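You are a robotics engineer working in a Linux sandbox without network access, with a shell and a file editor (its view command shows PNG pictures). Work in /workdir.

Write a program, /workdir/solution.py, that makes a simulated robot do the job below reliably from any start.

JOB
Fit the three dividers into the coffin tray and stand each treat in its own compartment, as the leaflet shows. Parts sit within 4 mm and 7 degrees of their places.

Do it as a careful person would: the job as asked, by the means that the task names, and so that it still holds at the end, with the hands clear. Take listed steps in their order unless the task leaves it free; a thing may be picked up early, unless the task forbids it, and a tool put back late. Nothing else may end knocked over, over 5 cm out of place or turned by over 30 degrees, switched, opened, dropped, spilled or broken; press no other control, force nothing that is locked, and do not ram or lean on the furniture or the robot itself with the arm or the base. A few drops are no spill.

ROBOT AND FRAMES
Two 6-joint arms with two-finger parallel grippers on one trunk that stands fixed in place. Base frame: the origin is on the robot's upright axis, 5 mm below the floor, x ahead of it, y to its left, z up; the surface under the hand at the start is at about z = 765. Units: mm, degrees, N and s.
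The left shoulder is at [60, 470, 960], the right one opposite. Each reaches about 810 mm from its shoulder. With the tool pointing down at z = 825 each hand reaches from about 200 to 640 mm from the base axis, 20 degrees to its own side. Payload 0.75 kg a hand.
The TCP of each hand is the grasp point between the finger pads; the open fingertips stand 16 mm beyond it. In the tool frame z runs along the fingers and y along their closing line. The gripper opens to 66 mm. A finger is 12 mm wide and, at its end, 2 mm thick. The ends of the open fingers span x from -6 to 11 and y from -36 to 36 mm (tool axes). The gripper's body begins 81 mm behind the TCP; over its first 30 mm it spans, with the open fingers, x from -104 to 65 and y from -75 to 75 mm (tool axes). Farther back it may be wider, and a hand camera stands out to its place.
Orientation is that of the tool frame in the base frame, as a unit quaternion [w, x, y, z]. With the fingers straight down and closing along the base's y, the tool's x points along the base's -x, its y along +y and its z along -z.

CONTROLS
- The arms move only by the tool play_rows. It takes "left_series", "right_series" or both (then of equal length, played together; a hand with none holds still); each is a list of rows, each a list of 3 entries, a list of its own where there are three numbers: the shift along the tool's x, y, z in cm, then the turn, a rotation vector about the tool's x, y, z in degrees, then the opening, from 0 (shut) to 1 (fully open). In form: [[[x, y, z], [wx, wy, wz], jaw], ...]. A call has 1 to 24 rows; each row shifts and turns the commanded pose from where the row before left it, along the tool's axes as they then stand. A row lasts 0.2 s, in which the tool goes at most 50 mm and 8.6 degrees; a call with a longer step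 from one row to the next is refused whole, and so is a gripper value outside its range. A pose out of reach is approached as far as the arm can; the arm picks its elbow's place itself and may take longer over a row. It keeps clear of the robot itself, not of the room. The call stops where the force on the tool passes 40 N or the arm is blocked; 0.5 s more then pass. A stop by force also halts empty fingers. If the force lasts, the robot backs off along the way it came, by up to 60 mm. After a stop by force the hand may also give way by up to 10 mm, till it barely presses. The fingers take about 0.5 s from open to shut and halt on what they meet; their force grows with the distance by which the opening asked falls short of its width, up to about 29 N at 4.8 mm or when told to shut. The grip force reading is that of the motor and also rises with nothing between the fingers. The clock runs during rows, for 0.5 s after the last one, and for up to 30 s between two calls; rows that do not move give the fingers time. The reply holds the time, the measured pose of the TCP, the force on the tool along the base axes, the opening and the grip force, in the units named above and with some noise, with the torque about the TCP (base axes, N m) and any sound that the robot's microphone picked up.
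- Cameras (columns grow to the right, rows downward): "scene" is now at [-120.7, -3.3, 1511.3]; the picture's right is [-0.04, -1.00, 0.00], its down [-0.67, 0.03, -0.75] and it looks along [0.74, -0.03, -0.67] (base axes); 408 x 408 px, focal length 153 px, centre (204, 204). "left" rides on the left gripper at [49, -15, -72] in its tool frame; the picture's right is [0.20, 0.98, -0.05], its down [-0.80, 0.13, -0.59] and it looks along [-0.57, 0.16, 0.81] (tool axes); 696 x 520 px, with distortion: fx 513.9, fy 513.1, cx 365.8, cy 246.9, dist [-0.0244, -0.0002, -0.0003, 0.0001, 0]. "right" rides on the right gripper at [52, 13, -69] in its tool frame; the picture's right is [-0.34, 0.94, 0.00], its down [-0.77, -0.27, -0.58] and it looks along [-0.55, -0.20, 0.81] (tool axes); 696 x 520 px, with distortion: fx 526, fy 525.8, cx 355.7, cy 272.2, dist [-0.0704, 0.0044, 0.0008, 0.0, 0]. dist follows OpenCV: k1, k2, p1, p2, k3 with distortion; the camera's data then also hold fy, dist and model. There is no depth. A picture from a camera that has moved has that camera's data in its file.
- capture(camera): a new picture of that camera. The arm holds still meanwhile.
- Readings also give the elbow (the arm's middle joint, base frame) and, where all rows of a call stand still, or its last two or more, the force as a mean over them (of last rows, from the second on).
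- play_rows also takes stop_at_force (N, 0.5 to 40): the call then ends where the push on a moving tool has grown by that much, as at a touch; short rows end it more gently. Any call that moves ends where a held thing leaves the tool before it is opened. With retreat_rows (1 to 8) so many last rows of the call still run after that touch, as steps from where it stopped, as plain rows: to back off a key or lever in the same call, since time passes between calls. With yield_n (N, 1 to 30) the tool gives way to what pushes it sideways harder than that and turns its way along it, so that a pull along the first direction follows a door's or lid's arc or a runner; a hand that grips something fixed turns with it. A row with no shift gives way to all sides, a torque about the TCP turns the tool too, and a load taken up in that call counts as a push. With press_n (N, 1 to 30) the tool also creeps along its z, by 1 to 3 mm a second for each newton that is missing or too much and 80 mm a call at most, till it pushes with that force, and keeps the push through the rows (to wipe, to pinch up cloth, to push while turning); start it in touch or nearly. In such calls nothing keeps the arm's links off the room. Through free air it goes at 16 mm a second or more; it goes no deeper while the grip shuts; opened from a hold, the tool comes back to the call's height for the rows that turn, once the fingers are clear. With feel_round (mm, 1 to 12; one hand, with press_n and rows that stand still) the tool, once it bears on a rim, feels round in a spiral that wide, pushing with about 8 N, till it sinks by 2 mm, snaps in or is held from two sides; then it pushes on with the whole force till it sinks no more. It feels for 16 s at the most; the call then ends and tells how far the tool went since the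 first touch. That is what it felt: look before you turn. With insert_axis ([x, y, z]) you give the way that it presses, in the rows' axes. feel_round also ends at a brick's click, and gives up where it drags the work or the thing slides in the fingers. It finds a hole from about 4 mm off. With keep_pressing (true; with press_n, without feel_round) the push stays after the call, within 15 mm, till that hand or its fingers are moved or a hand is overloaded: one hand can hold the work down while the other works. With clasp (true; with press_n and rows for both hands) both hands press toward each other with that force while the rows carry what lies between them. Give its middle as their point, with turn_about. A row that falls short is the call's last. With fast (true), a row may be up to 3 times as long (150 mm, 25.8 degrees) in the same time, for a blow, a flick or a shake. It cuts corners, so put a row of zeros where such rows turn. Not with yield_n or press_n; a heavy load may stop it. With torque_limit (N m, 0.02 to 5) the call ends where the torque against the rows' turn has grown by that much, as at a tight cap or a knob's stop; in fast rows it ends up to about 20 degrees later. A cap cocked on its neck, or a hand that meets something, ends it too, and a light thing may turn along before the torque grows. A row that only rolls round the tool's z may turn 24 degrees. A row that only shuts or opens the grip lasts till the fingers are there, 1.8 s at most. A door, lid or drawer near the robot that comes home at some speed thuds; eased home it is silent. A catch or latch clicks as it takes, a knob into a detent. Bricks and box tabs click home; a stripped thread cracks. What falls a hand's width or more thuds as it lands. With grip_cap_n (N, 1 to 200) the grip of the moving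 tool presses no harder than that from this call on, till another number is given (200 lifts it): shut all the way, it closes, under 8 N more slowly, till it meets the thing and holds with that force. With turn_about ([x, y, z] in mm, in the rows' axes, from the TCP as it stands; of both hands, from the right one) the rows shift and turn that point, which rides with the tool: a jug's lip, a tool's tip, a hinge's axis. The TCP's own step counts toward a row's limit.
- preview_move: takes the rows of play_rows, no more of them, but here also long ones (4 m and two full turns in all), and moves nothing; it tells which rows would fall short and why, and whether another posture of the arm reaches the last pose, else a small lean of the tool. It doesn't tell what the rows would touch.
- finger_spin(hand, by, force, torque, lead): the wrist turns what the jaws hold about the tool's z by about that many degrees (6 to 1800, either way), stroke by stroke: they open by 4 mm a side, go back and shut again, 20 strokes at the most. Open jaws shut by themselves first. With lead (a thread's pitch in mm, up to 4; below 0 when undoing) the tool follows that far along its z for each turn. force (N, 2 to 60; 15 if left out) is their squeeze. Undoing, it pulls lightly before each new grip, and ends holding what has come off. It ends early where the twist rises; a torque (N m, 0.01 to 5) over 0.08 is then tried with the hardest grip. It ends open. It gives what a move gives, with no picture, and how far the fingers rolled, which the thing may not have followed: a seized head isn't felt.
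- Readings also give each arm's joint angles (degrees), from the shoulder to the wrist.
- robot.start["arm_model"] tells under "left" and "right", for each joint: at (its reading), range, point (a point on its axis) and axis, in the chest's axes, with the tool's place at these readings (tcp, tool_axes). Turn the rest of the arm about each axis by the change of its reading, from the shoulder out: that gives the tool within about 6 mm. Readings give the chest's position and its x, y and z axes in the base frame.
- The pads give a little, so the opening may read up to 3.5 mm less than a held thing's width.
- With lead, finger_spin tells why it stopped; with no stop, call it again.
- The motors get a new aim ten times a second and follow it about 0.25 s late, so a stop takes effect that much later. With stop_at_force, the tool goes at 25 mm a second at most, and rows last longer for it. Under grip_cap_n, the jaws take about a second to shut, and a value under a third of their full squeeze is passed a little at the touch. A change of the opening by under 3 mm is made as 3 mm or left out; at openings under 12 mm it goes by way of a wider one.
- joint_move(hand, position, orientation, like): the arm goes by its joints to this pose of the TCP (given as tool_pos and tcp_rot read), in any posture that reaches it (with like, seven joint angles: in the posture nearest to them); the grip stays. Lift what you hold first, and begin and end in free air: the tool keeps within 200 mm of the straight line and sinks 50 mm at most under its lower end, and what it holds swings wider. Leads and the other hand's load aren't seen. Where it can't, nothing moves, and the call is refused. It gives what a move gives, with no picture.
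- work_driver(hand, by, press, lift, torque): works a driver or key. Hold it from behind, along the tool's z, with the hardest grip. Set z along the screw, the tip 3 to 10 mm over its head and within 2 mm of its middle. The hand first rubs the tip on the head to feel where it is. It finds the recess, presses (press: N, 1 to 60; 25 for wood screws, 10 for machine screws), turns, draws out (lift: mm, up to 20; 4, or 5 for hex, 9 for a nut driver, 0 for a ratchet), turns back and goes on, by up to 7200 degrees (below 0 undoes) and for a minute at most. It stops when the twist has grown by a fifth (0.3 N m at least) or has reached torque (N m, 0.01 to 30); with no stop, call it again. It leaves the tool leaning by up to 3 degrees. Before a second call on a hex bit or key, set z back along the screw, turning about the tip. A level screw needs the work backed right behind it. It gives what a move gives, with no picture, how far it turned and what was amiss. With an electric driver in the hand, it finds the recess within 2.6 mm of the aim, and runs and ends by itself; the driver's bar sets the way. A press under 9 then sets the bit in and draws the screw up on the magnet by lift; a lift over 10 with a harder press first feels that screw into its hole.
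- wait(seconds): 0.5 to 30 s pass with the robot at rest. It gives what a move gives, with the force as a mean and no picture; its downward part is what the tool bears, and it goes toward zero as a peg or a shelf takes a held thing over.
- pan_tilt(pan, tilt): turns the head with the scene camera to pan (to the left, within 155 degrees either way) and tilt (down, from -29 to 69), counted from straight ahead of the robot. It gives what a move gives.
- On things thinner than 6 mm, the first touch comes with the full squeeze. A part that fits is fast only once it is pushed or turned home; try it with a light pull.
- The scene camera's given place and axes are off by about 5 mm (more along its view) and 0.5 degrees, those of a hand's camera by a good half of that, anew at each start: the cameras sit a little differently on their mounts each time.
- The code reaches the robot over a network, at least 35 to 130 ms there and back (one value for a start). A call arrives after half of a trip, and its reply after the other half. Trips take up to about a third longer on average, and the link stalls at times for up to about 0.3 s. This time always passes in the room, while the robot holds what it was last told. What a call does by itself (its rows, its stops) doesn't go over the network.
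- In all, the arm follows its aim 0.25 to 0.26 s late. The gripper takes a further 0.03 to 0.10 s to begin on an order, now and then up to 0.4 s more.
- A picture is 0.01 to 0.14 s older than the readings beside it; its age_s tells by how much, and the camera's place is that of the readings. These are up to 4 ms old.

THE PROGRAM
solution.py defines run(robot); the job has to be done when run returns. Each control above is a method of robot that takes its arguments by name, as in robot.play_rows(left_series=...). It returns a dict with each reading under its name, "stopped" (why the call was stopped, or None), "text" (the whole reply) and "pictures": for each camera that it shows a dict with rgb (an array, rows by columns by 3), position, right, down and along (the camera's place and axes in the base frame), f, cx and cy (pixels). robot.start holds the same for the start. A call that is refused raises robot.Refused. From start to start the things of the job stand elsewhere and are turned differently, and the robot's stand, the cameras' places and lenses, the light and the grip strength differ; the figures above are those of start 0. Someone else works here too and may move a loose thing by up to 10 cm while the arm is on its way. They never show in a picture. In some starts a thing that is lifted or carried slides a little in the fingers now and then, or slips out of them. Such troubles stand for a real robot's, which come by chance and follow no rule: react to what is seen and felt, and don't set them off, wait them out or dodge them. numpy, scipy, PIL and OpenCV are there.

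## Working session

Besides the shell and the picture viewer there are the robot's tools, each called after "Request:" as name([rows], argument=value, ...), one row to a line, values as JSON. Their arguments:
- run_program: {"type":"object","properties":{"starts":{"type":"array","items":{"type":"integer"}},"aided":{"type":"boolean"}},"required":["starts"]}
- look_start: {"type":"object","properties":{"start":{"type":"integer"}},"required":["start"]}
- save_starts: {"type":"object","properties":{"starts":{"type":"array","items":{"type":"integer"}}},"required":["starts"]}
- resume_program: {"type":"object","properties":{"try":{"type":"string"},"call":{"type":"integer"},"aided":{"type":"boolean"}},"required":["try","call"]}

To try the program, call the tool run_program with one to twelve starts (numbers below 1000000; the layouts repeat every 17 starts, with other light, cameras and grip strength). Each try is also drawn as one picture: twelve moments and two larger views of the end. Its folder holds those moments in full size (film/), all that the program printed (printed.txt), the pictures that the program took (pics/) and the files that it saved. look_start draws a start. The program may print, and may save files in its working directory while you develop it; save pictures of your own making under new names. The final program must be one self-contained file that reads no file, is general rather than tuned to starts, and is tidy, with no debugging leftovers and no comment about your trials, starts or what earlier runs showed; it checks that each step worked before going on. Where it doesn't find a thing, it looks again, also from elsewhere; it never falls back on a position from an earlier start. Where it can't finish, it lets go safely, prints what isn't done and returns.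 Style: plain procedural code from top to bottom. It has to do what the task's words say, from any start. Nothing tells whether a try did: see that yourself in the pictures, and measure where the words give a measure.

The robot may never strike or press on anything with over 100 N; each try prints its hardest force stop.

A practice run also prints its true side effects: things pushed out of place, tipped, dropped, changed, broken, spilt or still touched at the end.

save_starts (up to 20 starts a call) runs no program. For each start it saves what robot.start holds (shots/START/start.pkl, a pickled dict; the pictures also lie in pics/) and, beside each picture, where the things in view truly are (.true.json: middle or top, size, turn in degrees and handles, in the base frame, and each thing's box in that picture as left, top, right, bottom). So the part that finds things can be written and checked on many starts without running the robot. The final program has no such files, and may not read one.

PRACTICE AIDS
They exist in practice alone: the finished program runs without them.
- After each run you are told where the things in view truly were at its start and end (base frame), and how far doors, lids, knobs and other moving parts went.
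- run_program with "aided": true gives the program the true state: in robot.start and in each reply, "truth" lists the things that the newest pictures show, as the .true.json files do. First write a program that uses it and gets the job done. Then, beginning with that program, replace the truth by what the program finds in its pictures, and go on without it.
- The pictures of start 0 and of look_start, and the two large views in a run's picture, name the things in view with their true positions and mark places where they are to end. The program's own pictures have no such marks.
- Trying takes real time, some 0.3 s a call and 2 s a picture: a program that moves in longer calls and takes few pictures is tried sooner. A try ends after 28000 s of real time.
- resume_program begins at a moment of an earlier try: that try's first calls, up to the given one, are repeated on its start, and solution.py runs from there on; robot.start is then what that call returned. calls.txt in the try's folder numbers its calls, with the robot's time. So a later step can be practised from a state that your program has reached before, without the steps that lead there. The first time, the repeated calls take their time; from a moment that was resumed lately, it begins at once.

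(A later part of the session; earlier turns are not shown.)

```bash
cd /workdir && cat src/80_job.py; cat dev/hooks.py dev/trace.py dev/ed.py dev/tools.py
```

```text
# ---------------------------------------------------------------- handling

def holding(hand):
    """Whether the fingers are still about as far apart as their load is wide."""
    name = held_by(hand)
    return 0.45 * width(name) < W["gap"][hand] < width(name) + 8


def let_go(hand, gap):
    """Takes the push off, so that the hand stays where it is, and opens the fingers."""
    follow(hand, [where(hand)] * 2)
    set_jaw(hand, gap, rows=3)


def withdraw(hand):
    """Draws the fingers up and away from what they have let go, and opens them fully."""
    near = raised(hand, where(hand) @ frame(z=-15), where(hand)[2, 3] + 38)
    away = raised(hand, near @ frame(z=-30), near[2, 3] + 36)
    glide(hand, waypoints(hand, where(hand), near, 5) + waypoints(hand, near, away, 8))
    set_jaw(hand, FULL_GAP)


def reach_for(hand, name, grip, gap, also=()):
    """Brings the fingers round a thing. False if it, or one of the others, isn't as it was."""
    planned = where(name) @ grip
    travel(hand, frame(z=12) @ planned @ frame(x=14, z=-50))
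    set_jaw(hand, FULL_GAP)
    if False in look([hand], name, *also)[1].values() or apart(where(name) @ grip, planned) > 12:
        return False
    move(hand, frame(z=8) @ where(name) @ grip @ frame(z=-24))
    if look([hand], name)[1][name] is False or apart(where(name) @ grip, planned) > 16:
        return False
    set_jaw(hand, gap)
    return settle(hand, where(name) @ grip, 1.5, 3) and apart(where(hand), where(name) @ grip) < 4


def pull_tray(hand, grip, shift):
    """Pinches a wall of the tray and slides the tray over the cloth. False if it found no hold."""
    park(OTHER[hand])
    reached = reach_for(hand, "tray", grip, 30)
    if reached:
        set_jaw(hand, 0, rows=4, grip_cap_n=200)
        start, tray = where(hand), where("tray")
        press(hand, frame(*shift) @ start, shift / norm(shift))
        let_go(hand, 30)
        put("tray", "table", frame(*(where(hand) - start)[:2, 3]) @ tray, doubt(5, 0, 0, 3))
    else:
        W["mishaps"][hand].append(where("tray") @ grip)
    withdraw(hand)
    go_and_look(hand, cloud("tray"), "tray")
    return reached


def pick(hand, name, grip, also):
    """Takes a part and lifts it a little. True if it is then in the hand."""
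    room = clearance(hand, where(name) @ grip_pose(name, grip), width(name), surroundings(but=[name]))
    if not reach_for(hand, name, grip_pose(name, grip), width(name) + np.clip(room, 8, 16), also):
        W["mishaps"][hand].append(where(name) @ grip_pose(name, grip))
        withdraw(hand)
        return False
    set_jaw(hand, 0, rows=4, grip_cap_n=SOFT_GRIP if name in TREATS else 200)
    in_hand = inv(where(hand)) @ where(name)
    pad = apply(inv(in_hand), PAD)
    if name in DIVIDERS:
        normal = in_hand[:3, 1] * np.sign(in_hand[1, 1])
        in_hand = frame(*PAD, *np.cross(normal, [0, 1, 0])) @ frame(*-PAD) @ in_hand
        in_hand[1, 3] -= apply(in_hand, pad * [1, 0, 1])[1]
        spread = np.array([3, 0.3, 1.5, 0.8 * DEG, 1.5 * DEG, 0.6 * DEG])
    else:
        in_hand[1, 3] -= apply(in_hand, pad * [0, 0, 1])[1]
        spread = doubt(1, 1, 1.5, 0)
    put(name, hand, where(hand) @ in_hand, spread)
    return move(hand, raised(hand, where(hand), where(hand)[2, 3] + 25)) and holding(hand) or still_held(hand)


def still_held(hand):
    """Shuts the fingers to feel for their load. If it is gone, notes that and takes the hand away."""
    set_jaw(hand, 0, rows=6)
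    if holding(hand):
        return True
    name = held_by(hand)
    put(name, "table", frame(*where(name)[:2, 3], table_z() + 5, rz=heading(where(name))), doubt(8, 4, 0, 0))
    W["lost"].add(name)
    withdraw(hand)
    return False


def watch(hand, name):
    """Both cameras look at a part, first that of the other hand. True if they see it."""
    return bool(look((OTHER[hand], hand), name)[1][name])


def corners(name, goal):
    """How far a divider's two lower corners are from where they belong: along, aside and up."""
    ends = box(np.array([-1, 1]) * HALF_LENGTH[name] * scale(), (0,), (0,))
    return apply(inv(goal) @ where(name), ends) - ends


def nudging_side(hand, goal):
    """The side from which nudges push the tray back home, unless the arm has too little room there."""
    home = min(W["tray homes"], key=lambda place: norm(place - middle("tray")))
    sides = (-1, 1) if (home - middle("tray")) @ goal[:3, 1] > 0 else (1, -1)
    return max(sides, key=lambda side: min(15, joint_room(hand, tool_for(hand, goal @ frame(rx=side * SLANT)))))


def insert(hand, name, pose):
    """Lowers a divider till it touches, nudges it into its slots and pushes it home.

    A cross divider comes down to one side and slanted, so that its lower edge hooks the slots.
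    """
    def at(up, aside=0.0, roll=0.0):
        return tool_for(hand, where("tray") @ pose @ frame(0, aside, up, rx=roll))

    def measure():
        loosen("tray", doubt(1.5, 0, 0, 0.7))
        loosen(name, np.array([1, 0.1, 1, 0.4 * DEG, 2 * DEG, 0.3 * DEG]))
        watch(hand, name)
        return (corners(name, where("tray") @ pose) - [0, 0, mouth]).T

    mouth = (RIM - FLOOR if name in SLOT_END else HEIGHT) * scale()
    nudges = 0
    for _ in range(12):
        if nudges == 0:
            side = nudging_side(hand, where("tray") @ pose @ frame(z=mouth))
            slant = side * np.array([2.0, SLANT]) * (name in SLOT_END)
            if not (settle(hand, at(mouth + 7, *slant), 1.5, 2) and watch(hand, name)
                    and workable(hand, where("tray") @ pose @ frame(z=4)) and settle(hand, at(mouth + 3, *slant), 1.0)
                    and press(hand, at(mouth - 2.5, *slant), (0, 0, -0.1))):
                return False
        along, aside, up = measure()
        if up.max() < -1.8:
            break
        nudges += 1
        if name not in SLOT_END:
            side = np.sign(aside.mean())
        if nudges > 3 or abs(along[0]) > 2.8 or min(side * aside) < -0.5 * nudges or max(side * aside) > 4.5:
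            nudges = 0
            continue
        stuck = np.clip(side * aside + 0.3, 0.1, 1) * np.where(up > -1.8, 1, 0.3)
        point = apply(inv(where(hand)) @ where(name), [HALF_LENGTH[name] * (stuck[1] - stuck[0]) / stuck.sum(), 0, 0])
        force = [np.clip(0.2 * (up[0] - up[1]) - 0.6 * along[0], -1, 1), -side * (0.7 + 0.6 * nudges), -0.2 * nudges]
        goal = at(min(up.mean(), 0) + mouth - 4, -0.5 * side, slant[1])
        if not press(hand, goal, (where("tray") @ pose)[:3, :3] @ force, point, 9):
            return False
    else:
        return False
    for up, push in ((mouth - 13, 0.5), (-2, 1.5), (-2, 3.5), (-2, 6)):
        pressed = press(hand, at(up), (0, 0, -push))
        height = measure()[2].max() + mouth
        if height < 1.2 or not (pressed and workable(hand, where("tray") @ pose)):
            break
    return height < 0.6 * mouth


def lower(hand, name, onto, pose):
    """Stands the load on the tray's floor or on the table, anew if it comes down beside its place."""
    def at(up):
        return tool_for(hand, frame(z=up) @ where(onto) @ pose)

    if not (settle(hand, at(30), 2, 2) and settle(hand, at(5), 1.5, 2)):
        return False
    watch(hand, name)
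    drift = np.zeros(2)
    for allowed in (1.2, 1.4, 1.7, np.inf) if onto == "tray" else (np.inf,):
        if not (settle(hand, frame(*-drift) @ at(3), 1.0) and press(hand, frame(*-drift) @ at(-1), (0, 0, -0.4), rows=3)):
            return False
        miss = (where(hand) - at(0))[:2, 3]
        if norm(miss) < allowed:
            return True
        drift += 0.5 * miss


def release(hand, name, onto, pose):
    """Lets go of the load, which is at about that pose, and looks whether it stays there."""
    now = inv(where(onto)) @ where(name)
    if name in DIVIDERS and onto == "tray":
        spread = doubt(0.6, 0.7 + abs(now[2, 3] - pose[2, 3]), 1, 0.3)
    else:
        pose = frame(*apply(now, SHAPES[name]["middle"] * scale())[:2], pose[2, 3], rz=heading(now))
        spread = doubt(1.5, 0.4, 0.5, name in DIVIDERS)
    put(name, onto, where(onto) @ pose, spread)
    W["votes"]["ghost"] *= 0.2 if name == "ghost" else 1
    room = clearance(hand, where(hand), width(name), surroundings(but=[name]))
    let_go(hand, width(name) + np.clip(1.6 * room, 6, 14))
    withdraw(hand)
    if not watch(hand, name):
        W["lost"].add(name)


def deliver(hand, name, onto, pose):
    """Carries the load to its destination, under the other hand's camera, and leaves it there."""
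    for attempt in range(6):
        if attempt > 0 or not workable(hand, where(onto) @ pose):
            seats = [seat(name) @ frame(rz=turn * DEG) for turn in like_turns(name) if attempt < 3]
            onto, pose = other_destination(hand, name, seats)
            if onto is None:
                break
        goal = tool_for(hand, where(onto) @ pose)
        if travel(hand, raised(hand, goal, goal[2, 3] + 42)) and holding(hand):
            points = np.vstack([cloud(name), apply(where(onto) @ pose, SHAPES[name]["cloud"] * scale())])
            go_to_view(OTHER[hand], points, [name], lean=20 * DEG)
            watch(hand, name)
            if "tray" not in W["lost"] and workable(hand, where(onto) @ pose):
                slotted = name in DIVIDERS and onto == "tray"
                if insert(hand, name, pose) if slotted else lower(hand, name, onto, pose):
                    return release(hand, name, onto, pose)
                W["mishaps"][hand].append(goal)
                move(hand, raised(hand, where(hand), goal[2, 3] + 42), 5)
        if not still_held(hand):
            return
        if "tray" in W["lost"] and not recover():
            break
    put_away(hand, name)


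def put_away(hand, name):
    """Lowers the load as it hangs till it rests on something, and lets go."""
    solids = surroundings(but=[name])[0]
    drop = next(drop for drop in range(0, 600, 2) if gaps(cloud(name) - [0, 0, drop], solids).min() < 0)
    press(hand, frame(z=-drop) @ where(hand), (0, 0, -0.4))
    release(hand, name, "table", inv(where("table")) @ where(name))
    W["lost"].add(name)


# ---------------------------------------------------------------- the job

def misfit(name):
    """How far a part is from its place, as a share of what is allowed."""
    if W["on"].get(name) != "tray" or name in W["lost"]:
        return np.inf
    off = inv(where("tray") @ seat(name)) @ where(name)
    turned = min(abs(wrap(heading(off) - turn * DEG)) for turn in like_turns(name))
    if name in TREATS and name != "ghost":
        turned = 0
    return max(norm(off[:3, 3]) / 4, max(turned, tilt(off)) / (7 * DEG))


def bring(name):
    """Moves a part, by way of the table if need be, till it sits in its place."""
    for attempt in range(10):
        if misfit(name) < 0.65 or not review(name) or misfit(name) < 0.65 + 0.035 * attempt:
            break
        pull = None if W["reach checked"] else plan_pull()
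        W["reach checked"] = pull is None or pull_tray(*pull)
        if pull:
            continue
        plan = plan_move(name)
        if plan is None:
            break
        _, hand, grip, onto, pose = plan
        park(OTHER[hand])
        if pick(hand, name, grip, neighbours(name) if attempt < 2 else ()):
            deliver(hand, name, onto, pose)
    return misfit(name) < 1


def inspect():
    """Looks over the tray with both hands and gives the parts that aren't in their places."""
    seen = {name: False for name in PARTS}
    for hand in HANDS:
        park(OTHER[hand])
        for name in PARTS:
            loosen(name, doubt(1, 0.3, 0.3, 0) if name in TREATS else doubt(0.2, 0.7, 0.3, 0))
        now = go_and_look(hand, cloud("tray"), *THINGS, lean=-10 * DEG)[1]
        seen = {name: seen[name] or now[name] for name in seen}
    W["lost"] = {name for name in PARTS if not seen[name]}
    return [name for name in PARTS if misfit(name) > 0.85]


def do_job():
    if not survey():
        return
    for step in STEPS:
        left_over = [name for name in step if not bring(name)]
        if not all(bring(name) for name in left_over):
            return
    for name in inspect():
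        bring(name)


def run(robot):
    begin(robot)
    try:
        do_job()
    except robot.Refused as refusal:
        print("The robot refused a call:", refusal)
    for hand in HANDS:
        if held_by(hand):
            put_away(hand, held_by(hand))
        park(hand)
    undone = [name for name in PARTS if misfit(name) > 1]
    print("Not in place: " + ", ".join(undone) if undone else "All dividers and treats are in place.")


# ================= dev hooks
import pickle, time, copy, traceback
np.set_printoptions(precision=1, suppress=True, linewidth=200)
TN={'tray':'coffin tray','long divider':'long cross divider','short divider':'short cross divider','middle divider':'middle divider','ghost':'meringue ghost','marshmallow':'lime marshmallow','cupcake':'mini cupcake','brownie':'cobweb brownie','pumpkin':'pumpkin cake'}
LOG=[];TRUTH={}
def truepose(t): return frame(*t['centre'][:2],t['foot_top_z'][0],rz=t['yaw']*DEG)
def snap():
    return copy.deepcopy({k:v for k,v in W.items() if k not in('robot','lens','hand shapes','bare','map','views')})
class Spy:
    def __init__(s,r):
        s.r=r;s.start=r.start;s.Refused=r.Refused;s.n=0
        for x in r.start.get('truth',[]): TRUTH[x['name']]=x
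    def __getattr__(s,k):
        def f(**a):
            s.n+=1
            assert s.n<1200,'too long'
            w=snap() if k=='capture' else None
            r=getattr(s.r,k)(**a)
            for x in r.get('truth',[]) or []: TRUTH[x['name']]=x
            rr=dict(r);rr['pictures']={c:{q:v for q,v in p.items() if q!='rgb'} for c,p in (r.get('pictures') or {}).items()}
            LOG.append((s.n,k,a,rr,w))
            if r.get('stopped') or 'out of reach' in r.get('text',''): s.stops=s.__dict__.get('stops',0)+1;s.stops<6 and print('#%d STOP'%s.n,str(r.get('stopped'))[17:70],[x[x.find('(')+7:][:70] for x in r['text'].split('\n') if 'out of reach' in x])
            return r
        return f
def say(*a): print('#%d'%W['robot'].n,*a)
def wrapped(main):
    def go(robot):
        t=time.process_time();spy=Spy(robot)
        try: main(spy)
        except Exception: print(traceback.format_exc())
        pickle.dump((dict(robot.start),LOG,snap(),W.get('bare')),open('log.pkl','wb'))
        print('cpu',round(time.process_time()-t),'calls',spy.n)
    return go
def from_truth(names):
    t=TRUTH['coffin tray']
    for n in names:
        if n=='tray': put('tray','table',frame(z=table_z()-t['foot_top_z'][0])@truepose(t),doubt(10,0,0,4))
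        else: put(n,'table',where('tray')@inv(truepose(t))@truepose(TRUTH[TN[n]]),doubt(4,1.5,.3,0 if n in TREATS else 2))
def verdict():
    W['robot'].capture(camera='scene')
    t=TRUTH['coffin tray'];s=t['size'][0]/269;o=[];good=True
    for n in THINGS[1:]:
        x=TRUTH[TN[n]];r=inv(truepose(t))@truepose(x);p=PLACES[n]
        e=r[:3,3]-np.array([p[0],p[1],FLOOR])*s
        a=min(abs(wrap(heading(r)-p[2]-k*DEG)) for k in like_turns(n))/DEG if len(like_turns(n))<3 else 0
        o.append('%s %.1f/%d/%d'%(n[:3],norm(e),a,x['tilt']));good&=bool(norm(e)<4 and a<7 and x['tilt']<7)
    print('VERDICT','OK' if good else 'FAIL',' '.join(o))
def tracer(fn,fmt):
    f=globals()[fn]
    def g(*a,**k):
        n=W['robot'].n;r=f(*a,**k);s=fmt(r,*a)
        if s: print('%d-%d %s'%(n,W['robot'].n,s))
        return r
    globals()[fn]=g
NOTE=[]
def note(s): NOTE.append('#%d %s'%(W['robot'].n,s))
tracer('survey',lambda r:'survey %s'%r)
tracer('plan_pull',lambda r:r and 'pull %s %s'%(r[0][0],r[2][:2]))
tracer('plan_move',lambda r,n:'NOPLAN '+n if r is None else note('%s %.1f %s %s %s'%(n[:3],r[0],r[1][0],r[2],r[3])))
tracer('pick',lambda r,h,n,*a:note('pick gap %s'%W['gap'][h]) if r else 'PICK FAILED '+n[:3])
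tracer('insert',lambda r,h,n,*a:None if r else 'INSERT FAILED '+n[:3])
tracer('lower',lambda r,h,n,*a:None if r else 'LOWER FAILED '+n[:3])
tracer('corners',lambda r,n,g:note('%s %s %s %s'%(n[:3],r.T[0,:1],r.T[1],r.T[2])))
tracer('release',lambda r,h,n,o,p:note('%s misfit %.2f'%(n[:3],misfit(n))) if misfit(n)<.65 or (o=='table' and n not in W['lost']) else '%s>%s %.2f'%(n[:3],o,misfit(n)))
tracer('hunt',lambda r,v,n,*a:W['tray homes'] and (r or n in W['lost'] and norm(middle(n)[:2]-a[0][:2])<1) and 'hunt %s %s'%(n[:3],r and round(tilt(where(n))/DEG)))
tracer('other_destination',lambda r,h,n,s:'other dest %s'%r[0])
tracer('still_held',lambda r,h:None if r else 'GONE')
tracer('put_away',lambda r,h,n:'PUT AWAY')
tracer('inspect',lambda r:r and 'inspect %s'%r)
real_run=run
def dev_run(robot):
    try: real_run(robot)
    finally: open('notes.txt','w').write('\n'.join(NOTE)+'\n')
    if TRUTH: verdict()
run=wrapped(dev_run)
def sub(f,a,b,n=1):
    import glob
    f=glob.glob('/workdir/src/'+f+'*')[0] if '/' not in f else f
    s=open(f).read();assert a in s,(f,a);open(f,'w').write(s.replace(a,b) if n==0 else s.replace(a,b,n))
def func(f,name,new):
    import glob,re
    f=glob.glob('/workdir/src/'+f+'*')[0];s=open(f).read();a=s.index('\ndef '+name+'(')+1;b=s.find('\n\n\n',a)
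    b=len(s.rstrip('\n')) if b<0 else b
    open(f,'w').write(s[:a]+new.strip('\n')+s[b:] if new else s[:a-3]+s[b:])
import sys,pickle,json,time,glob
sys.path.insert(0,'/workdir/dev')
import numpy as np,cv2,sol
from sol import *
np.set_printoptions(precision=2,suppress=True,linewidth=200)
TN={'tray':'coffin tray','long divider':'long cross divider','short divider':'short cross divider','middle divider':'middle divider','ghost':'meringue ghost','marshmallow':'lime marshmallow','cupcake':'mini cupcake','brownie':'cobweb brownie','pumpkin':'pumpkin cake'}
RUNS=('004_start0','004_start1','004_start3','004_start6','004_start14')
class Fake:
    def __init__(s,start): s.start=start
def draw(pic,uv,good=None,im=None):
    im=pic['rgb'][...,::-1].copy() if im is None else im
    for i,p in enumerate(uv): cv2.circle(im,(int(p[0]*8),int(p[1]*8)),8,(0,255,0) if good is None or good[i] else (255,0,255),-1,cv2.LINE_AA,3)
    return im
def tile(ims,cols,sc,out='/workdir/v/a.png',flip=True,labels=None):
    ims=[cv2.resize(i[::-1,::-1] if flip else i,None,fx=sc,fy=sc,interpolation=cv2.INTER_AREA) for i in ims]
    for im,l in zip(ims,labels or []): cv2.putText(im,str(l),(3,14),0,.5,(0,255,255),1)
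    while len(ims)%cols: ims.append(ims[0]*0)
    cv2.imwrite(out,np.vstack([np.hstack(ims[i:i+cols]) for i in range(0,len(ims),cols)]))
def truepose(t): return frame(*t['centre'][:2],t['foot_top_z'][0],rz=t['yaw']*DEG)
def oldviews(run):
    L=pickle.load(open(f'/workdir/runs/{run}/log.pkl','rb'));T={};out=[]
    for t,r in L:
        for x in r.get('truth',[]): T[x['name']]=x
    for t,r in L:
        if t[0]!='cap': last=(t,r)
        elif t[1]!='scene': out.append((t[1],r['pictures'][t[1]],last[1],last[0]))
    return out,T,L[0][1]
def shot_truth(i):
    t={}
    for c in ('scene','left','right'):
        for x in json.load(open(f'/workdir/shots/{i%17}/pics/000_{c}.true.json'))['things']: t.setdefault(x['name'],x)
    return t
SURVEYS=['007_start%d'%i for i in (0,1,2,3)]+['008_start21']+['007_start%d'%i for i in (5,6,7,8)]+['008_start%d'%i for i in range(26,34)]
def load(run):
    start,L,w,bare=pickle.load(open(f'/workdir/runs/{run}/log.pkl','rb'));T={}
    for r in [start]+[l[3] for l in L]:
        for x in r.get('truth',[]) or []: T.setdefault(x['name'],x)
    begin(Fake(start));W['bare']=bare
    return start,L,w,T
def picture(run,l):
    c=l[2]['camera'];p=dict(l[3]['pictures'][c])
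    for f in sorted(glob.glob(f'/workdir/runs/{run}/pics/*_{c}.json')):
        if f not in JS: JS[f]=json.load(open(f))
        j=JS[f]
        if np.allclose(j['position'],p['position'],atol=.051) and abs(j.get('age_s',0)-p.get('age_s',0))<1e-6 and '/000_' not in f:
            p['rgb']=cv2.imread(f[:-4]+'png')[...,::-1].copy();p['file']=f[:-4]+'png';return p
JS={}
```

```bash
cd /workdir && ls runs | tail -30 && cat dev/moved.py && python3 dev/moved.py 014_start46 | head -60; cat runs/014_start46/notes.txt; cat runs/014_start49/notes.txt
```

```text
008_start32
008_start33
009_start0
010_start0
010_start1
011_start1
011_start10
011_start2
012_start34
012_start35
012_start36
012_start37
012_start38
012_start39
013_start40
013_start41
013_start42
013_start43
013_start44
013_start45
013_start46
013_start47
013_start48
013_start49
013_start50
014_start44
014_start46
014_start47
014_start48
014_start49
# moved.py run [min]: when things other than the load truly moved
import sys;sys.path.insert(0,'/workdir/dev')
from tools import *
run=sys.argv[1];start,L,w,T=load(run);m=float(sys.argv[2]) if len(sys.argv)>2 else 6;last={}
for l in L:
    for x in l[3].get('truth',[]) or []:
        n=x['name'];c=np.array(x['centre'])
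        if l[1]!='capture': continue
        if n not in last: last[n]=(c,l[0],x.get('tilt',0))
        held=[TN[k] for k,v in l[4]['on'].items() if v in HANDS]
        if n in held: last.pop(n);continue
        if norm(c-last[n][0])>m or abs(x.get('tilt',0)-last[n][2])>8:
            if n=='coffin tray' or l[4]['on'].get({v:k for k,v in TN.items()}.get(n))!='tray' or x.get('tilt',0)>8: print('%d-%d'%(last[n][1],l[0]),n,c-last[n][0],'at',c,'tilt',x.get('tilt',0))
            last[n]=(c,l[0],x.get('tilt',0))
        else: last[n]=(last[n][0],l[0],last[n][2])
39-50 coffin tray [-30.  26.   0.] at [533.  10. 779.] tilt 0
66-67 cantaloupe chunk [  5. -37.   0.] at [949.  51. 804.] tilt 5
67-67 cantaloupe chunk [-2. 68.  0.] at [947. 119. 804.] tilt 2
67-70 cantaloupe chunk [  2. -68.   0.] at [949.  51. 804.] tilt 5
70-70 cantaloupe chunk [-2. 68.  0.] at [947. 119. 804.] tilt 2
70-71 cantaloupe chunk [  2. -68.   0.] at [949.  51. 804.] tilt 5
71-71 cantaloupe chunk [-2. 68.  0.] at [947. 119. 804.] tilt 2
71-77 cantaloupe chunk [  2. -68.   0.] at [949.  51. 804.] tilt 5
77-77 cantaloupe chunk [-2. 68.  0.] at [947. 119. 804.] tilt 2
77-78 cantaloupe chunk [  2. -68.   0.] at [949.  51. 804.] tilt 5
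78-78 cantaloupe chunk [-2. 68.  0.] at [947. 119. 804.] tilt 2
78-80 cantaloupe chunk [  2. -68.   0.] at [949.  51. 804.] tilt 5
80-80 cantaloupe chunk [-2. 68.  0.] at [947. 119. 804.] tilt 2
80-81 cantaloupe chunk [  2. -68.   0.] at [949.  51. 804.] tilt 5
81-81 cantaloupe chunk [-2. 68.  0.] at [947. 119. 804.] tilt 2
81-84 cantaloupe chunk [  2. -68.   0.] at [949.  51. 804.] tilt 5
84-84 cantaloupe chunk [-2. 68.  0.] at [947. 119. 804.] tilt 2
84-85 cantaloupe chunk [  2. -68.   0.] at [949.  51. 804.] tilt 5
85-85 cantaloupe chunk [-2. 68.  0.] at [947. 119. 804.] tilt 2
85-91 cantaloupe chunk [  2. -68.   0.] at [949.  51. 804.] tilt 5
91-91 cantaloupe chunk [-2. 68.  0.] at [947. 119. 804.] tilt 2
91-92 cantaloupe chunk [  2. -68.   0.] at [949.  51. 804.] tilt 5
92-92 cantaloupe chunk [-2. 68.  0.] at [947. 119. 804.] tilt 2
92-94 cantaloupe chunk [  2. -68.   0.] at [949.  51. 804.] tilt 5
94-94 cantaloupe chunk [-2. 68.  0.] at [947. 119. 804.] tilt 2
94-95 cantaloupe chunk [  2. -68.   0.] at [949.  51. 804.] tilt 5
95-95 cantaloupe chunk [-2. 68.  0.] at [947. 119. 804.] tilt 2
97-97 cantaloupe chunk [  2. -68.   0.] at [949.  51. 804.] tilt 5
97-98 cantaloupe chunk [-2. 68.  0.] at [947. 119. 804.] tilt 2
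98-98 cantaloupe chunk [  2. -68.   0.] at [949.  51. 804.] tilt 5
98-101 cantaloupe chunk [-2. 68.  0.] at [947. 119. 804.] tilt 2
101-101 cantaloupe chunk [  2. -68.   0.] at [949.  51. 804.] tilt 5
101-102 cantaloupe chunk [-2. 68.  0.] at [947. 119. 804.] tilt 2
102-102 cantaloupe chunk [  2. -68.   0.] at [949.  51. 804.] tilt 5
102-104 cantaloupe chunk [-2. 68.  0.] at [947. 119. 804.] tilt 2
104-104 cantaloupe chunk [  2. -68.   0.] at [949.  51. 804.] tilt 5
104-105 cantaloupe chunk [-2. 68.  0.] at [947. 119. 804.] tilt 2
105-105 cantaloupe chunk [  2. -68.   0.] at [949.  51. 804.] tilt 5
105-111 cantaloupe chunk [-2. 68.  0.] at [947. 119. 804.] tilt 2
111-111 cantaloupe chunk [  2. -68.   0.] at [949.  51. 804.] tilt 5
111-112 cantaloupe chunk [-2. 68.  0.] at [947. 119. 804.] tilt 2
112-112 cantaloupe chunk [  2. -68.   0.] at [949.  51. 804.] tilt 5
112-114 cantaloupe chunk [-2. 68.  0.] at [947. 119. 804.] tilt 2
114-114 cantaloupe chunk [  2. -68.   0.] at [949.  51. 804.] tilt 5
114-115 cantaloupe chunk [-2. 68.  0.] at [947. 119. 804.] tilt 2
115-115 cantaloupe chunk [  2. -68.   0.] at [949.  51. 804.] tilt 5
115-117 cantaloupe chunk [-2. 68.  0.] at [947. 119. 804.] tilt 2
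117-117 cantaloupe chunk [  2. -68.   0.] at [949.  51. 804.] tilt 5
117-118 cantaloupe chunk [-2. 68.  0.] at [947. 119. 804.] tilt 2
118-118 cantaloupe chunk [  2. -68.   0.] at [949.  51. 804.] tilt 5
118-120 cantaloupe chunk [-2. 68.  0.] at [947. 119. 804.] tilt 2
120-120 cantaloupe chunk [  2. -68.   0.] at [949.  51. 804.] tilt 5
120-121 cantaloupe chunk [-2. 68.  0.] at [947. 119. 804.] tilt 2
121-121 cantaloupe chunk [  2. -68.   0.] at [949.  51. 804.] tilt 5
121-124 coffin tray [-3.  6.  0.] at [530.  16. 779.] tilt 0
121-124 cantaloupe chunk [-2. 68.  0.] at [947. 119. 804.] tilt 2
124-124 cantaloupe chunk [  2. -68.   0.] at [949.  51. 804.] tilt 5
124-125 cantaloupe chunk [-2. 68.  0.] at [947. 119. 804.] tilt 2
125-125 cantaloupe chunk [  2. -68.   0.] at [949.  51. 804.] tilt 5
125-127 cantaloupe chunk [-2. 68.  0.] at [947. 119. 804.] tilt 2
#53 lon 0.7 l (180, 20, 24) tray
#62 pick gap 4.0
#78 lon [0.1] [1.7 2. ] [24.2 27. ]
#81 lon [-3.1] [0.6 0.6] [26.8 26.3]
#92 lon [-0.9] [4.2 3.5] [24.5 27.1]
#95 lon [-1.3] [0.8 2. ] [27.1 25. ]
#98 lon [-0.2] [-1.3  0.4] [25.6 20.1]
#102 lon [0.2] [-1.1  0.3] [25.6 19.9]
#112 lon [0.6] [2.3 2.8] [25.2 25. ]
#115 lon [-0.1] [1.5 1.6] [25.  24.4]
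#118 lon [0.1] [0.2 0.5] [23.5 24.2]
#121 lon [-0.3] [0.5 0.3] [20.3 20.1]
#125 lon [0.8] [ 0.4 -0.5] [5.7 6.2]
#128 lon [0.5] [ 0.2 -0.8] [ 0.4 -1.1]
#134 lon misfit 0.16
#138 sho 2.8 l (180, 25, 32) tray
#148 pick gap 4.0
#164 sho [0.9] [1.6 1.9] [23.6 23.9]
#167 sho [-0.7] [1.7 1.2] [23.6 23.7]
#170 sho [0.1] [-0.3  0.2] [23.  20.3]
#173 sho [0.1] [0.2 0. ] [20.5 20.5]
#177 sho [1.2] [ 0.3 -0.5] [6.9 7.9]
#180 sho [-0.3] [ 0.6 -0.6] [-0.1 -0.1]
#186 sho misfit 0.05
#190 mid 7.5 l (180, 0, -16) table
#200 pick gap 4.5
#221 mid misfit inf
#225 mid 2.9 r (180, 35, 40) tray
#234 pick gap 4.0
#247 mid [-0.] [0.6 0.5] [27.7 27.5]
#250 mid [-1.1] [0.8 0.9] [16.  15.9]
#253 mid [-1.6] [1.  0.8] [17.5 13.1]
#256 mid [-0.5] [1.4 1.1] [24.   3.2]
#259 mid [-0.3] [1.5 1. ] [24.4  2.9]
#282 mid misfit inf
#286 mid 6.1 r (0, -35, 32) tray
#299 pick gap 4.0
#315 mid [0.3] [-0.3 -1. ] [25.7 26.1]
#318 mid [0.1] [-0.7 -0.9] [12.7 14.2]
#321 mid [-1.5] [ 0.6 -0.4] [-0.4  0.1]
#327 mid misfit 0.38
#332 gho 4.5 r (90, -5, 0) table
#342 pick gap 30.9
#363 gho misfit inf
#368 gho 0.9 l (75, 30, 0) tray
#381 pick gap 30.1
#404 gho misfit 0.43
#409 mar 3.9 r (75, -5, 0) table
#419 pick gap 27.1
#442 mar misfit inf
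#447 mar 0.2 l (75, 15, 0) tray
#457 pick gap 27.8
#477 mar misfit 0.35
#481 cup 6.1 r (60, 10, 0) table
#492 pick gap 34.0
#511 cup misfit inf
#515 cup 2.5 l (0, 35, 0) tray
#524 pick gap 33.8
#549 cup misfit 0.31
#553 bro 4.0 r (75, 35, 0) tray
#562 pick gap 31.6
#590 bro misfit 0.31
#594 pum 0.3 r (105, 15, 0) tray
#605 pick gap 31.9
#632 pum misfit 0.35
#36 lon 2.8 r (0, -30, 40) tray
#48 pick gap 4.0
#62 lon [-0.5] [-2.9 -2.5] [26.5 23.8]
#65 lon [-0.6] [-2.7 -1.9] [26.3 23.7]
#68 lon [-0.6] [-1.8 -1.4] [25.9 23.8]
#71 lon [-1.1] [-0.4 -0.3] [26.  23.2]
#78 lon [-0.9] [-4.  -3.5] [26.9 23.8]
#81 lon [-1.] [-3. -3.] [26.3 24. ]
#84 lon [-1.2] [-2.  -2.2] [26.  23.6]
#87 lon [-1.3] [-1.2 -1.9] [25.4 24.2]
#98 lon [-0.7] [-2.2 -2. ] [25.9 24.3]
#101 lon [-0.8] [-1.7 -1.9] [26.  24.1]
#104 lon [-1.] [-1.1 -1.8] [25.8 23.9]
#107 lon [-0.7] [ 0.4 -1.1] [20.4 24.3]
#121 lon [-0.1] [1. 1.] [25.2 24.4]
#124 lon [0.8] [-0.8 -0.2] [21.2 20.7]
#128 lon [0.8] [-0.5 -0.6] [6.8 7.3]
#131 lon [0.3] [-1.1 -1. ] [0.5 0.2]
#137 lon misfit 0.07
#142 sho 4.3 l (180, 0, 16) table
#153 pick gap 4.0
#174 sho misfit inf
#178 sho 0.1 r (0, 0, -16) tray
#189 pick gap 4.0
#204 sho [0.2] [-2.4 -2.3] [24.8 24.6]
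#207 sho [0.8] [-0.   0.3] [22.7 23.5]
#210 sho [0.1] [-0.1  0.1] [19.8 22.3]
#213 sho [0.1] [-0. -0.] [19.7 21.1]
#217 sho [-1.1] [-0.1 -0.5] [9.7 7.8]
#220 sho [-1.] [ 0.2 -0.1] [0.6 0.3]
#226 sho misfit 0.07
#230 mid 4.6 l (0, -5, 16) table
#240 pick gap 4.0
#261 mid misfit inf
#265 mid 0.2 r (180, 0, 16) tray
#277 pick gap 4.0
#296 mid [1.] [ 0.3 -0.1] [27.5 27.1]
#299 mid [-0.4] [0.9 1. ] [19.1 18.1]
#302 mid [0.1] [-1.1 -0.4] [ 1.4 -0.7]
#305 mid [-0.7] [0.2 0. ] [ 1.4 -0.7]
#308 mid [-0.7] [0.1 0. ] [ 1.4 -0.8]
#314 mid misfit 0.21
#318 gho 1.0 r (120, 15, 0) tray
#327 pick gap 30.0
#348 gho misfit 0.22
#352 mar 0.8 r (240, 10, 0) tray
#362 pick gap 28.5
#383 mar misfit 0.21
#387 cup 0.0 r (300, -5, 0) tray
#397 pick gap 31.2
#421 cup misfit 0.28
#426 bro 0.0 r (0, 0, 0) tray
#435 pick gap 31.0
#453 bro misfit 0.21
#457 pum 0.0 r (150, -5, 0) tray
#467 pick gap 35.2
#487 pum misfit 0.26Exception ignored on flushing sys.stdout:
BrokenPipeError: [Errno 32] Broken pipe
```

```bash
cd /workdir && ls runs/014_start46 && cat dev/show.py dev/t_plan.py dev/par.sh dev/calls.py dev/cmp.py dev/budget.py
```

```text
calls.txt
film
film.png
log.pkl
notes.txt
pics
printed.txt
solution.py
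# usage: show.py run name zoom cols calls...   (replays look at these captures, draws fitted edges round the named thing)
import sys;sys.path.insert(0,'/workdir/dev')
from tools import *
run,name,zoom,cols=sys.argv[1],[n for n in THINGS if n.startswith(sys.argv[2])][0],float(sys.argv[3]),int(sys.argv[4])
start,L,w,T=load(run);ims=[];fits=[];of=sol.fit_thing
def ft(view,n,*a):
    f=of(view,n,*a)
    if f: fits.append((n,f))
    return f
sol.fit_thing=ft;labels=[]
for c in sys.argv[5:]:
    raw=c.endswith('r');c=int(c.rstrip('r'))
    l=[l for l in L if l[0]<=c and l[1]=='capture' and l[2]['camera']!='scene'][-1];h=l[2]['camera'];p=picture(run,l);W.update(pickle.loads(pickle.dumps(l[4])))
    W['robot'].capture=lambda camera:{'pictures':{h:p}};fits.clear();v=look([h],name)
    m=project(p,apply(inv(camera(h)),middle(name))) if zoom>1 and name in W['on'] else np.array([348,260]);wd=min(1600//cols,int(696*zoom));ht=wd*3//4
    A=np.array([[-zoom,0,wd/2+zoom*m[0]],[0,-zoom,ht/2+zoom*m[1]]]);im=cv2.warpAffine(p['rgb'][...,::-1].copy(),A,(wd,ht),flags=cv2.INTER_CUBIC)
    if not raw:
        for n,f in fits: draw(p,f['uv']@A[:,:2].T+A[:,2],f['good'],im)
    ims.append(im);labels.append('%d%s '%(l[0],h[0])+' '.join('%s %.2f/%d'%(n[:2],f['quality'],len(f['good'])) for n,f in fits))
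tile(ims,cols,1,flip=False,labels=labels)
# offline plan of the whole job from the state after the survey
import sys;sys.path.insert(0,'/workdir/dev')
from tools import *
R=['012_start%d'%i for i in range(34,40)]+['013_start%d'%i for i in range(40,51)]
def after_survey(i):
    start,L,w,T=load(R[i]);s=[l[4] for l in L if l[4] and not l[4]['searching']][0]
    W.update({k:s[k] for k in ('x','P','q','on','base','skyline')});W['searching']=False;W['tray homes']=[middle('tray')]
if __name__=='__main__':
  for i in map(int,sys.argv[1:]):
    after_survey(i);o=[];p=plan_pull()
    if p: put('tray','table',frame(*p[2])@where('tray'),np.zeros(6));o.append('PULL')
    for n in PARTS:
        s=n[:2]
        for k in range(3):
            p=plan_move(n)
            if p is None: s+=' NONE';put(n,'tray',where('tray')@seat(n),np.zeros(6));break
            put(n,p[3],where(p[3])@p[4],np.zeros(6))
            if p[3]=='tray': s+='%.1f/%d'%(p[0],joint_room(p[1],where(n)@grip_pose(n,p[2])));break
            s+='*'
        o.append(s)
    print(i,' '.join(o),flush=True)
export OMP_NUM_THREADS=1 OPENBLAS_NUM_THREADS=1; cd /workdir; (python3 $1 0 1 2 3 4 5 6 7 8 > /tmp/a.txt 2>&1 &  python3 $1 9 10 11 12 13 14 15 16 > /tmp/b.txt 2>&1; wait); cat /tmp/a.txt /tmp/b.txt
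# calls.py run a b : compact list of calls
import sys;sys.path.insert(0,'/workdir/dev')
from tools import *
np.set_printoptions(precision=0)
run=sys.argv[1];start,L,w,T=load(run)
for l in L:
    if not int(sys.argv[2])<=l[0]<=int(sys.argv[3]): continue
    if l[1]!='play_rows': print(l[0],l[1],l[2].get('camera','')[:1],end=' | ');continue
    h=[h for h in HANDS if h+'_series' in l[2]][0];r=l[3];rows=l[2][h+'_series']
    print(l[0],h[0],len(rows),'jaw %.0f gap %.1f'%(rows[-1][2]*66,r[h+'_opening']),np.array(r[h+'_tool_pos']),'q',inverse(h,read_pose(r,h))/DEG,'F',np.array(r[h+'_ft_force']),'STOP' if r['stopped'] else '')
# cmp.py run name first last : truth vs estimate (after each picture) in the seat's frame
import sys;sys.path.insert(0,'/workdir/dev')
from tools import *
np.set_printoptions(precision=1)
def series(run):
    start,L,w,T=load(run);T={};C=[l for l in L if l[1]=='capture']
    for l,nx in zip(C,C[1:]):
        for x in l[3].get('truth',[]): T[x['name']]=x
        W.update(nx[4]);W['q']=l[4]['q']
        yield l,dict(T),{x['name'] for x in l[3].get('truth',[])}
if __name__=='__main__':
  run,name=sys.argv[1],[n for n in THINGS if n.startswith(sys.argv[2])][0]
  for l,T,fresh in series(run):
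    if not int(sys.argv[3])<=l[0]<=int(sys.argv[4]) or TN[name] not in fresh: continue
    t=T[TN[name]];s=T['coffin tray']['size'][0]/269;S=truepose(T['coffin tray'])@seat(name);m=SHAPES[name]['middle']*s
    e=inv(where('tray')@seat(name))@where(name)
    print(l[0],l[2]['camera'][0],l[4]['on'][name][:2],W['on'][name][:2],'true',apply(inv(S),t['centre'])-m,t['tilt'],'est',apply(e,m)-m,round(tilt(e)/DEG),'tray',T['coffin tray']['centre'][:2])
import sys;sys.path.insert(0,'/workdir/dev')
from cmp import *
for run in sys.argv[1:]:
    last={};stage={};done=set()
    for l,T,fresh in series(run):
        for name in TREATS:
            if name not in W['on'] or name not in l[4]['on'] or TN[name] not in fresh or name in done: continue
            t=T[TN[name]];s=T['coffin tray']['size'][0]/269;x,y,_=PLACES[name];S=truepose(T['coffin tray'])@frame(x*s,y*s,FLOOR*s);m=SHAPES[name]['middle']*s
            tr=apply(inv(S),t['centre'])-m;e=apply(inv(where('tray')@seat(name))@where(name),m)-m
            if W['on'][name] in HANDS and l[4]['on'][name] in HANDS: last[name]=(e-tr,t['tilt'],(inv(where('tray'))@where(W['on'][name]))[:2,1]);stage[name]=0
            elif l[4]['on'][name]=='tray' and name in stage:
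                stage[name]+=1
                if stage[name]==2: print(run[-3:],name[:3],'held est-true',*last[name],'| final true',tr[:2],'est-true',e-tr,'scale %.3f'%(scale()/s));done.add(name)
```

```bash
cd /workdir && grep -h VERDICT runs/01[234]*/printed.txt; python3 dev/budget.py 014_start44 014_start46 014_start47 014_start48 014_start49
```

```text
VERDICT FAIL lon 0.9/0/0 sho 1.1/0/0 mid 247.7/126/90 gho 394.8/17/0 mar 317.2/0/0 cup 326.9/0/0 bro 304.0/0/0 pum 154.9/0/0
VERDICT OK lon 0.7/0/0 sho 0.9/0/0 mid 0.6/1/0 gho 2.1/1/0 mar 3.5/0/0 cup 1.8/0/0 bro 1.4/0/0 pum 0.8/0/0
VERDICT OK lon 0.8/0/0 sho 1.1/0/0 mid 0.9/0/0 gho 1.4/4/0 mar 1.4/0/0 cup 1.6/0/0 bro 1.6/0/0 pum 1.3/0/0
VERDICT OK lon 1.6/0/0 sho 0.6/0/0 mid 2.1/0/0 gho 1.1/1/0 mar 0.7/0/0 cup 1.2/0/0 bro 1.1/0/0 pum 1.6/0/0
VERDICT OK lon 1.4/0/0 sho 1.3/0/0 mid 1.6/0/0 gho 1.9/1/0 mar 2.4/0/0 cup 1.6/0/0 bro 1.5/0/0 pum 0.5/0/0
VERDICT OK lon 0.9/0/0 sho 0.4/0/0 mid 1.3/0/0 gho 0.8/0/0 mar 3.2/0/0 cup 2.5/0/0 bro 1.9/0/0 pum 1.8/0/0
VERDICT OK lon 1.0/0/0 sho 1.4/0/0 mid 1.7/1/0 gho 0.9/1/0 mar 1.9/0/0 cup 1.3/0/0 bro 0.5/0/0 pum 1.5/0/0
VERDICT OK lon 0.9/0/0 sho 1.5/0/0 mid 1.5/0/0 gho 0.7/0/0 mar 0.5/0/0 cup 0.7/0/0 bro 2.5/0/0 pum 0.8/0/0
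VERDICT OK lon 1.3/0/0 sho 0.3/0/0 mid 1.2/0/0 gho 0.7/1/0 mar 0.9/0/0 cup 1.8/0/0 bro 1.0/0/0 pum 0.7/0/0
VERDICT OK lon 1.4/0/0 sho 1.3/0/0 mid 1.2/0/1 gho 2.4/0/0 mar 1.2/0/0 cup 0.5/0/0 bro 0.3/0/0 pum 1.1/0/0
VERDICT FAIL lon 1.5/0/0 sho 1.6/0/0 mid 2.2/0/3 gho 267.6/132/0 mar 960.8/0/0 cup 234.5/0/0 bro 1.1/0/0 pum 1.1/0/0
VERDICT OK lon 1.0/0/0 sho 0.4/0/0 mid 0.5/0/0 gho 1.3/0/0 mar 1.1/0/0 cup 1.6/0/0 bro 1.8/0/0 pum 0.4/0/0
VERDICT FAIL lon 0.7/0/0 sho 319.7/9/0 mid 198.9/99/0 gho 426.0/69/0 mar 346.6/0/0 cup 256.0/0/0 bro 286.6/0/0 pum 239.0/0/0
VERDICT OK lon 1.0/0/0 sho 0.8/0/0 mid 0.8/0/0 gho 1.5/1/0 mar 0.9/0/0 cup 2.4/0/0 bro 2.1/0/0 pum 1.1/0/0
VERDICT FAIL lon 1.5/0/0 sho 321.6/7/0 mid 193.0/97/0 gho 408.2/163/0 mar 427.1/0/0 cup 260.5/0/0 bro 278.0/0/0 pum 170.1/0/0
VERDICT FAIL lon 1.1/0/0 sho 1.2/0/0 mid 215.5/13/0 gho 263.6/15/0 mar 311.8/0/0 cup 191.0/0/0 bro 215.7/0/0 pum 157.0/0/0
VERDICT OK lon 0.6/0/0 sho 0.8/0/0 mid 1.5/0/0 gho 1.4/0/0 mar 2.3/0/0 cup 0.2/0/0 bro 0.5/0/0 pum 1.4/0/0
VERDICT OK lon 0.8/0/0 sho 0.8/0/0 mid 1.2/0/0 gho 2.6/0/0 mar 1.1/0/0 cup 0.8/0/0 bro 0.7/0/0 pum 3.2/0/0
VERDICT OK lon 1.2/0/0 sho 1.3/0/0 mid 2.0/1/0 gho 2.7/1/0 mar 2.3/0/0 cup 1.5/0/0 bro 0.9/0/0 pum 2.0/0/0
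VERDICT OK lon 1.6/0/0 sho 0.8/0/0 mid 1.3/0/0 gho 1.5/0/0 mar 1.5/0/0 cup 2.1/0/0 bro 2.3/0/0 pum 1.1/0/0
VERDICT OK lon 0.8/0/0 sho 1.1/0/0 mid 1.6/0/0 gho 1.5/0/0 mar 2.1/0/0 cup 1.7/0/0 bro 1.3/0/0 pum 2.6/0/0
VERDICT OK lon 1.0/1/0 sho 1.6/0/0 mid 0.9/0/0 gho 1.4/0/0 mar 1.3/0/0 cup 1.4/0/0 bro 0.4/0/0 pum 1.2/0/0
t44 gho held est-true [ 0.6  1.2 -0.5] 0 [0.9 0.5] | final true [-0.8 -2.4] est-true [-0.1  1.4 -0.1] scale 1.001
t44 mar held est-true [-0.   0.2  0. ] 2 [-1.   0.3] | final true [-0.8 -0.3] est-true [-0.1  0.6  0.5] scale 1.001
t44 cup held est-true [-0.3 -0.6 -0.1] 1 [-1.   0.3] | final true [ 0.1 -0.4] est-true [ 0.1  1.7 -0.5] scale 1.001
t44 bro held est-true [-1.  -0.1 -2. ] 1 [-0.9 -0.5] | final true [-0.1 -0.2] est-true [0.5 0.2 0.2] scale 1.001
t44 pum held est-true [ 0.3 -0.3 -1.2] 0 [-0.7 -0.7] | final true [-2.9  1.1] est-true [ 0.8  0.3 -0.5] scale 1.001
t46 gho held est-true [ 0.3 -1.3 -1.5] 2 [-1.   0.3] | final true [0.5 2.6] est-true [ 0.2 -1.3  0.1] scale 0.998
t46 mar held est-true [ 0.3 -1.8 -0.3] 1 [-0.9  0.5] | final true [0.7 2.1] est-true [-0.1 -1.   0.8] scale 0.998
t46 cup held est-true [-0.3 -0.1  0.4] 1 [-1.  0.] | final true [0.8 1.1] est-true [-1.3 -0.   0. ] scale 0.998
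t46 bro held est-true [ 0.6 -0.7 -0.9] 0 [-0.9 -0.5] | final true [-0.1 -0.7] est-true [1.  0.  0.3] scale 0.998
t46 pum held est-true [ 0.9  0.6 -1.5] 1 [-0.5 -0.9] | final true [-1.8  0.8] est-true [ 0.6 -0.2 -0.2] scale 0.998
t47 gho held est-true [ 0.7 -0.7  0. ] 1 [-0.9  0.5] | final true [ 1.3 -0.4] est-true [ 0.2 -1.3  0.3] scale 0.999
t47 mar held est-true [ 0.7 -1.1  1.3] 0 [-0.5 -0.9] | final true [-1.1  0.7] est-true [-0.1 -0.8  0.5] scale 0.999
t47 cup held est-true [-0.1 -0.6 -0. ] 1 [-1.  0.] | final true [-1.6  1.2] est-true [-1.1 -0.1  0.2] scale 0.999
t47 bro held est-true [-0.3 -0.  -1.3] 1 [-1.  -0.3] | final true [-2.2 -0.2] est-true [0.2 0.6 0.2] scale 1.000
t47 pum held est-true [ 0.8 -0.4 -1. ] 1 [-0.9 -0.5] | final true [ 0.7 -0.2] est-true [-0.1  0.2 -0.3] scale 1.000
t48 gho held est-true [ 0.1 -1.1 -0.7] 1 [-0.9  0.5] | final true [0.8 1. ] est-true [-0.3 -1.1 -0.2] scale 1.000
t48 mar held est-true [-0.  -1.3  1. ] 0 [-0.5 -0.9] | final true [0. 2.] est-true [-0.3 -0.6  0.3] scale 1.000
t48 cup held est-true [-0.8  0.5 -0.1] 1 [-1. -0.] | final true [ 1.2 -0.8] est-true [-0.7 -0.4  0.2] scale 1.000
t48 bro held est-true [-0.2 -0.6 -1.2] 1 [-0.9 -0.5] | final true [1.1 0.1] est-true [-0.3 -0.3  0.2] scale 1.000
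t48 pum held est-true [-0.1  0.2 -0.8] 1 [-0.7 -0.7] | final true [-2.2  1.2] est-true [ 0.3 -0.3 -0.3] scale 1.000
t49 gho held est-true [-0.9 -0.4 -0.3] 1 [-0.8 -0.5] | final true [0.  1.3] est-true [-0.5 -1.  -0.4] scale 0.997
t49 mar held est-true [ 0.1 -0.6  1.5] 1 [-1.  0.] | final true [-1.2  1. ] est-true [ 0.6 -1.3  0.5] scale 0.997
t49 cup held est-true [-0.2 -0.1  1.7] 1 [1. 0.] | final true [ 1.2 -0.7] est-true [-0.2  1.1  1. ] scale 0.997
t49 bro held est-true [1.4 0.5 0.7] 2 [-1. -0.] | final true [-0.  0.] est-true [ 0.5 -0.3  1.6] scale 0.997
t49 pum held est-true [-0.2  0.7  0.5] 1 [-0.3  1. ] | final true [ 0.4 -1.1] est-true [ 0.5  0.5 -0. ] scale 0.996
```

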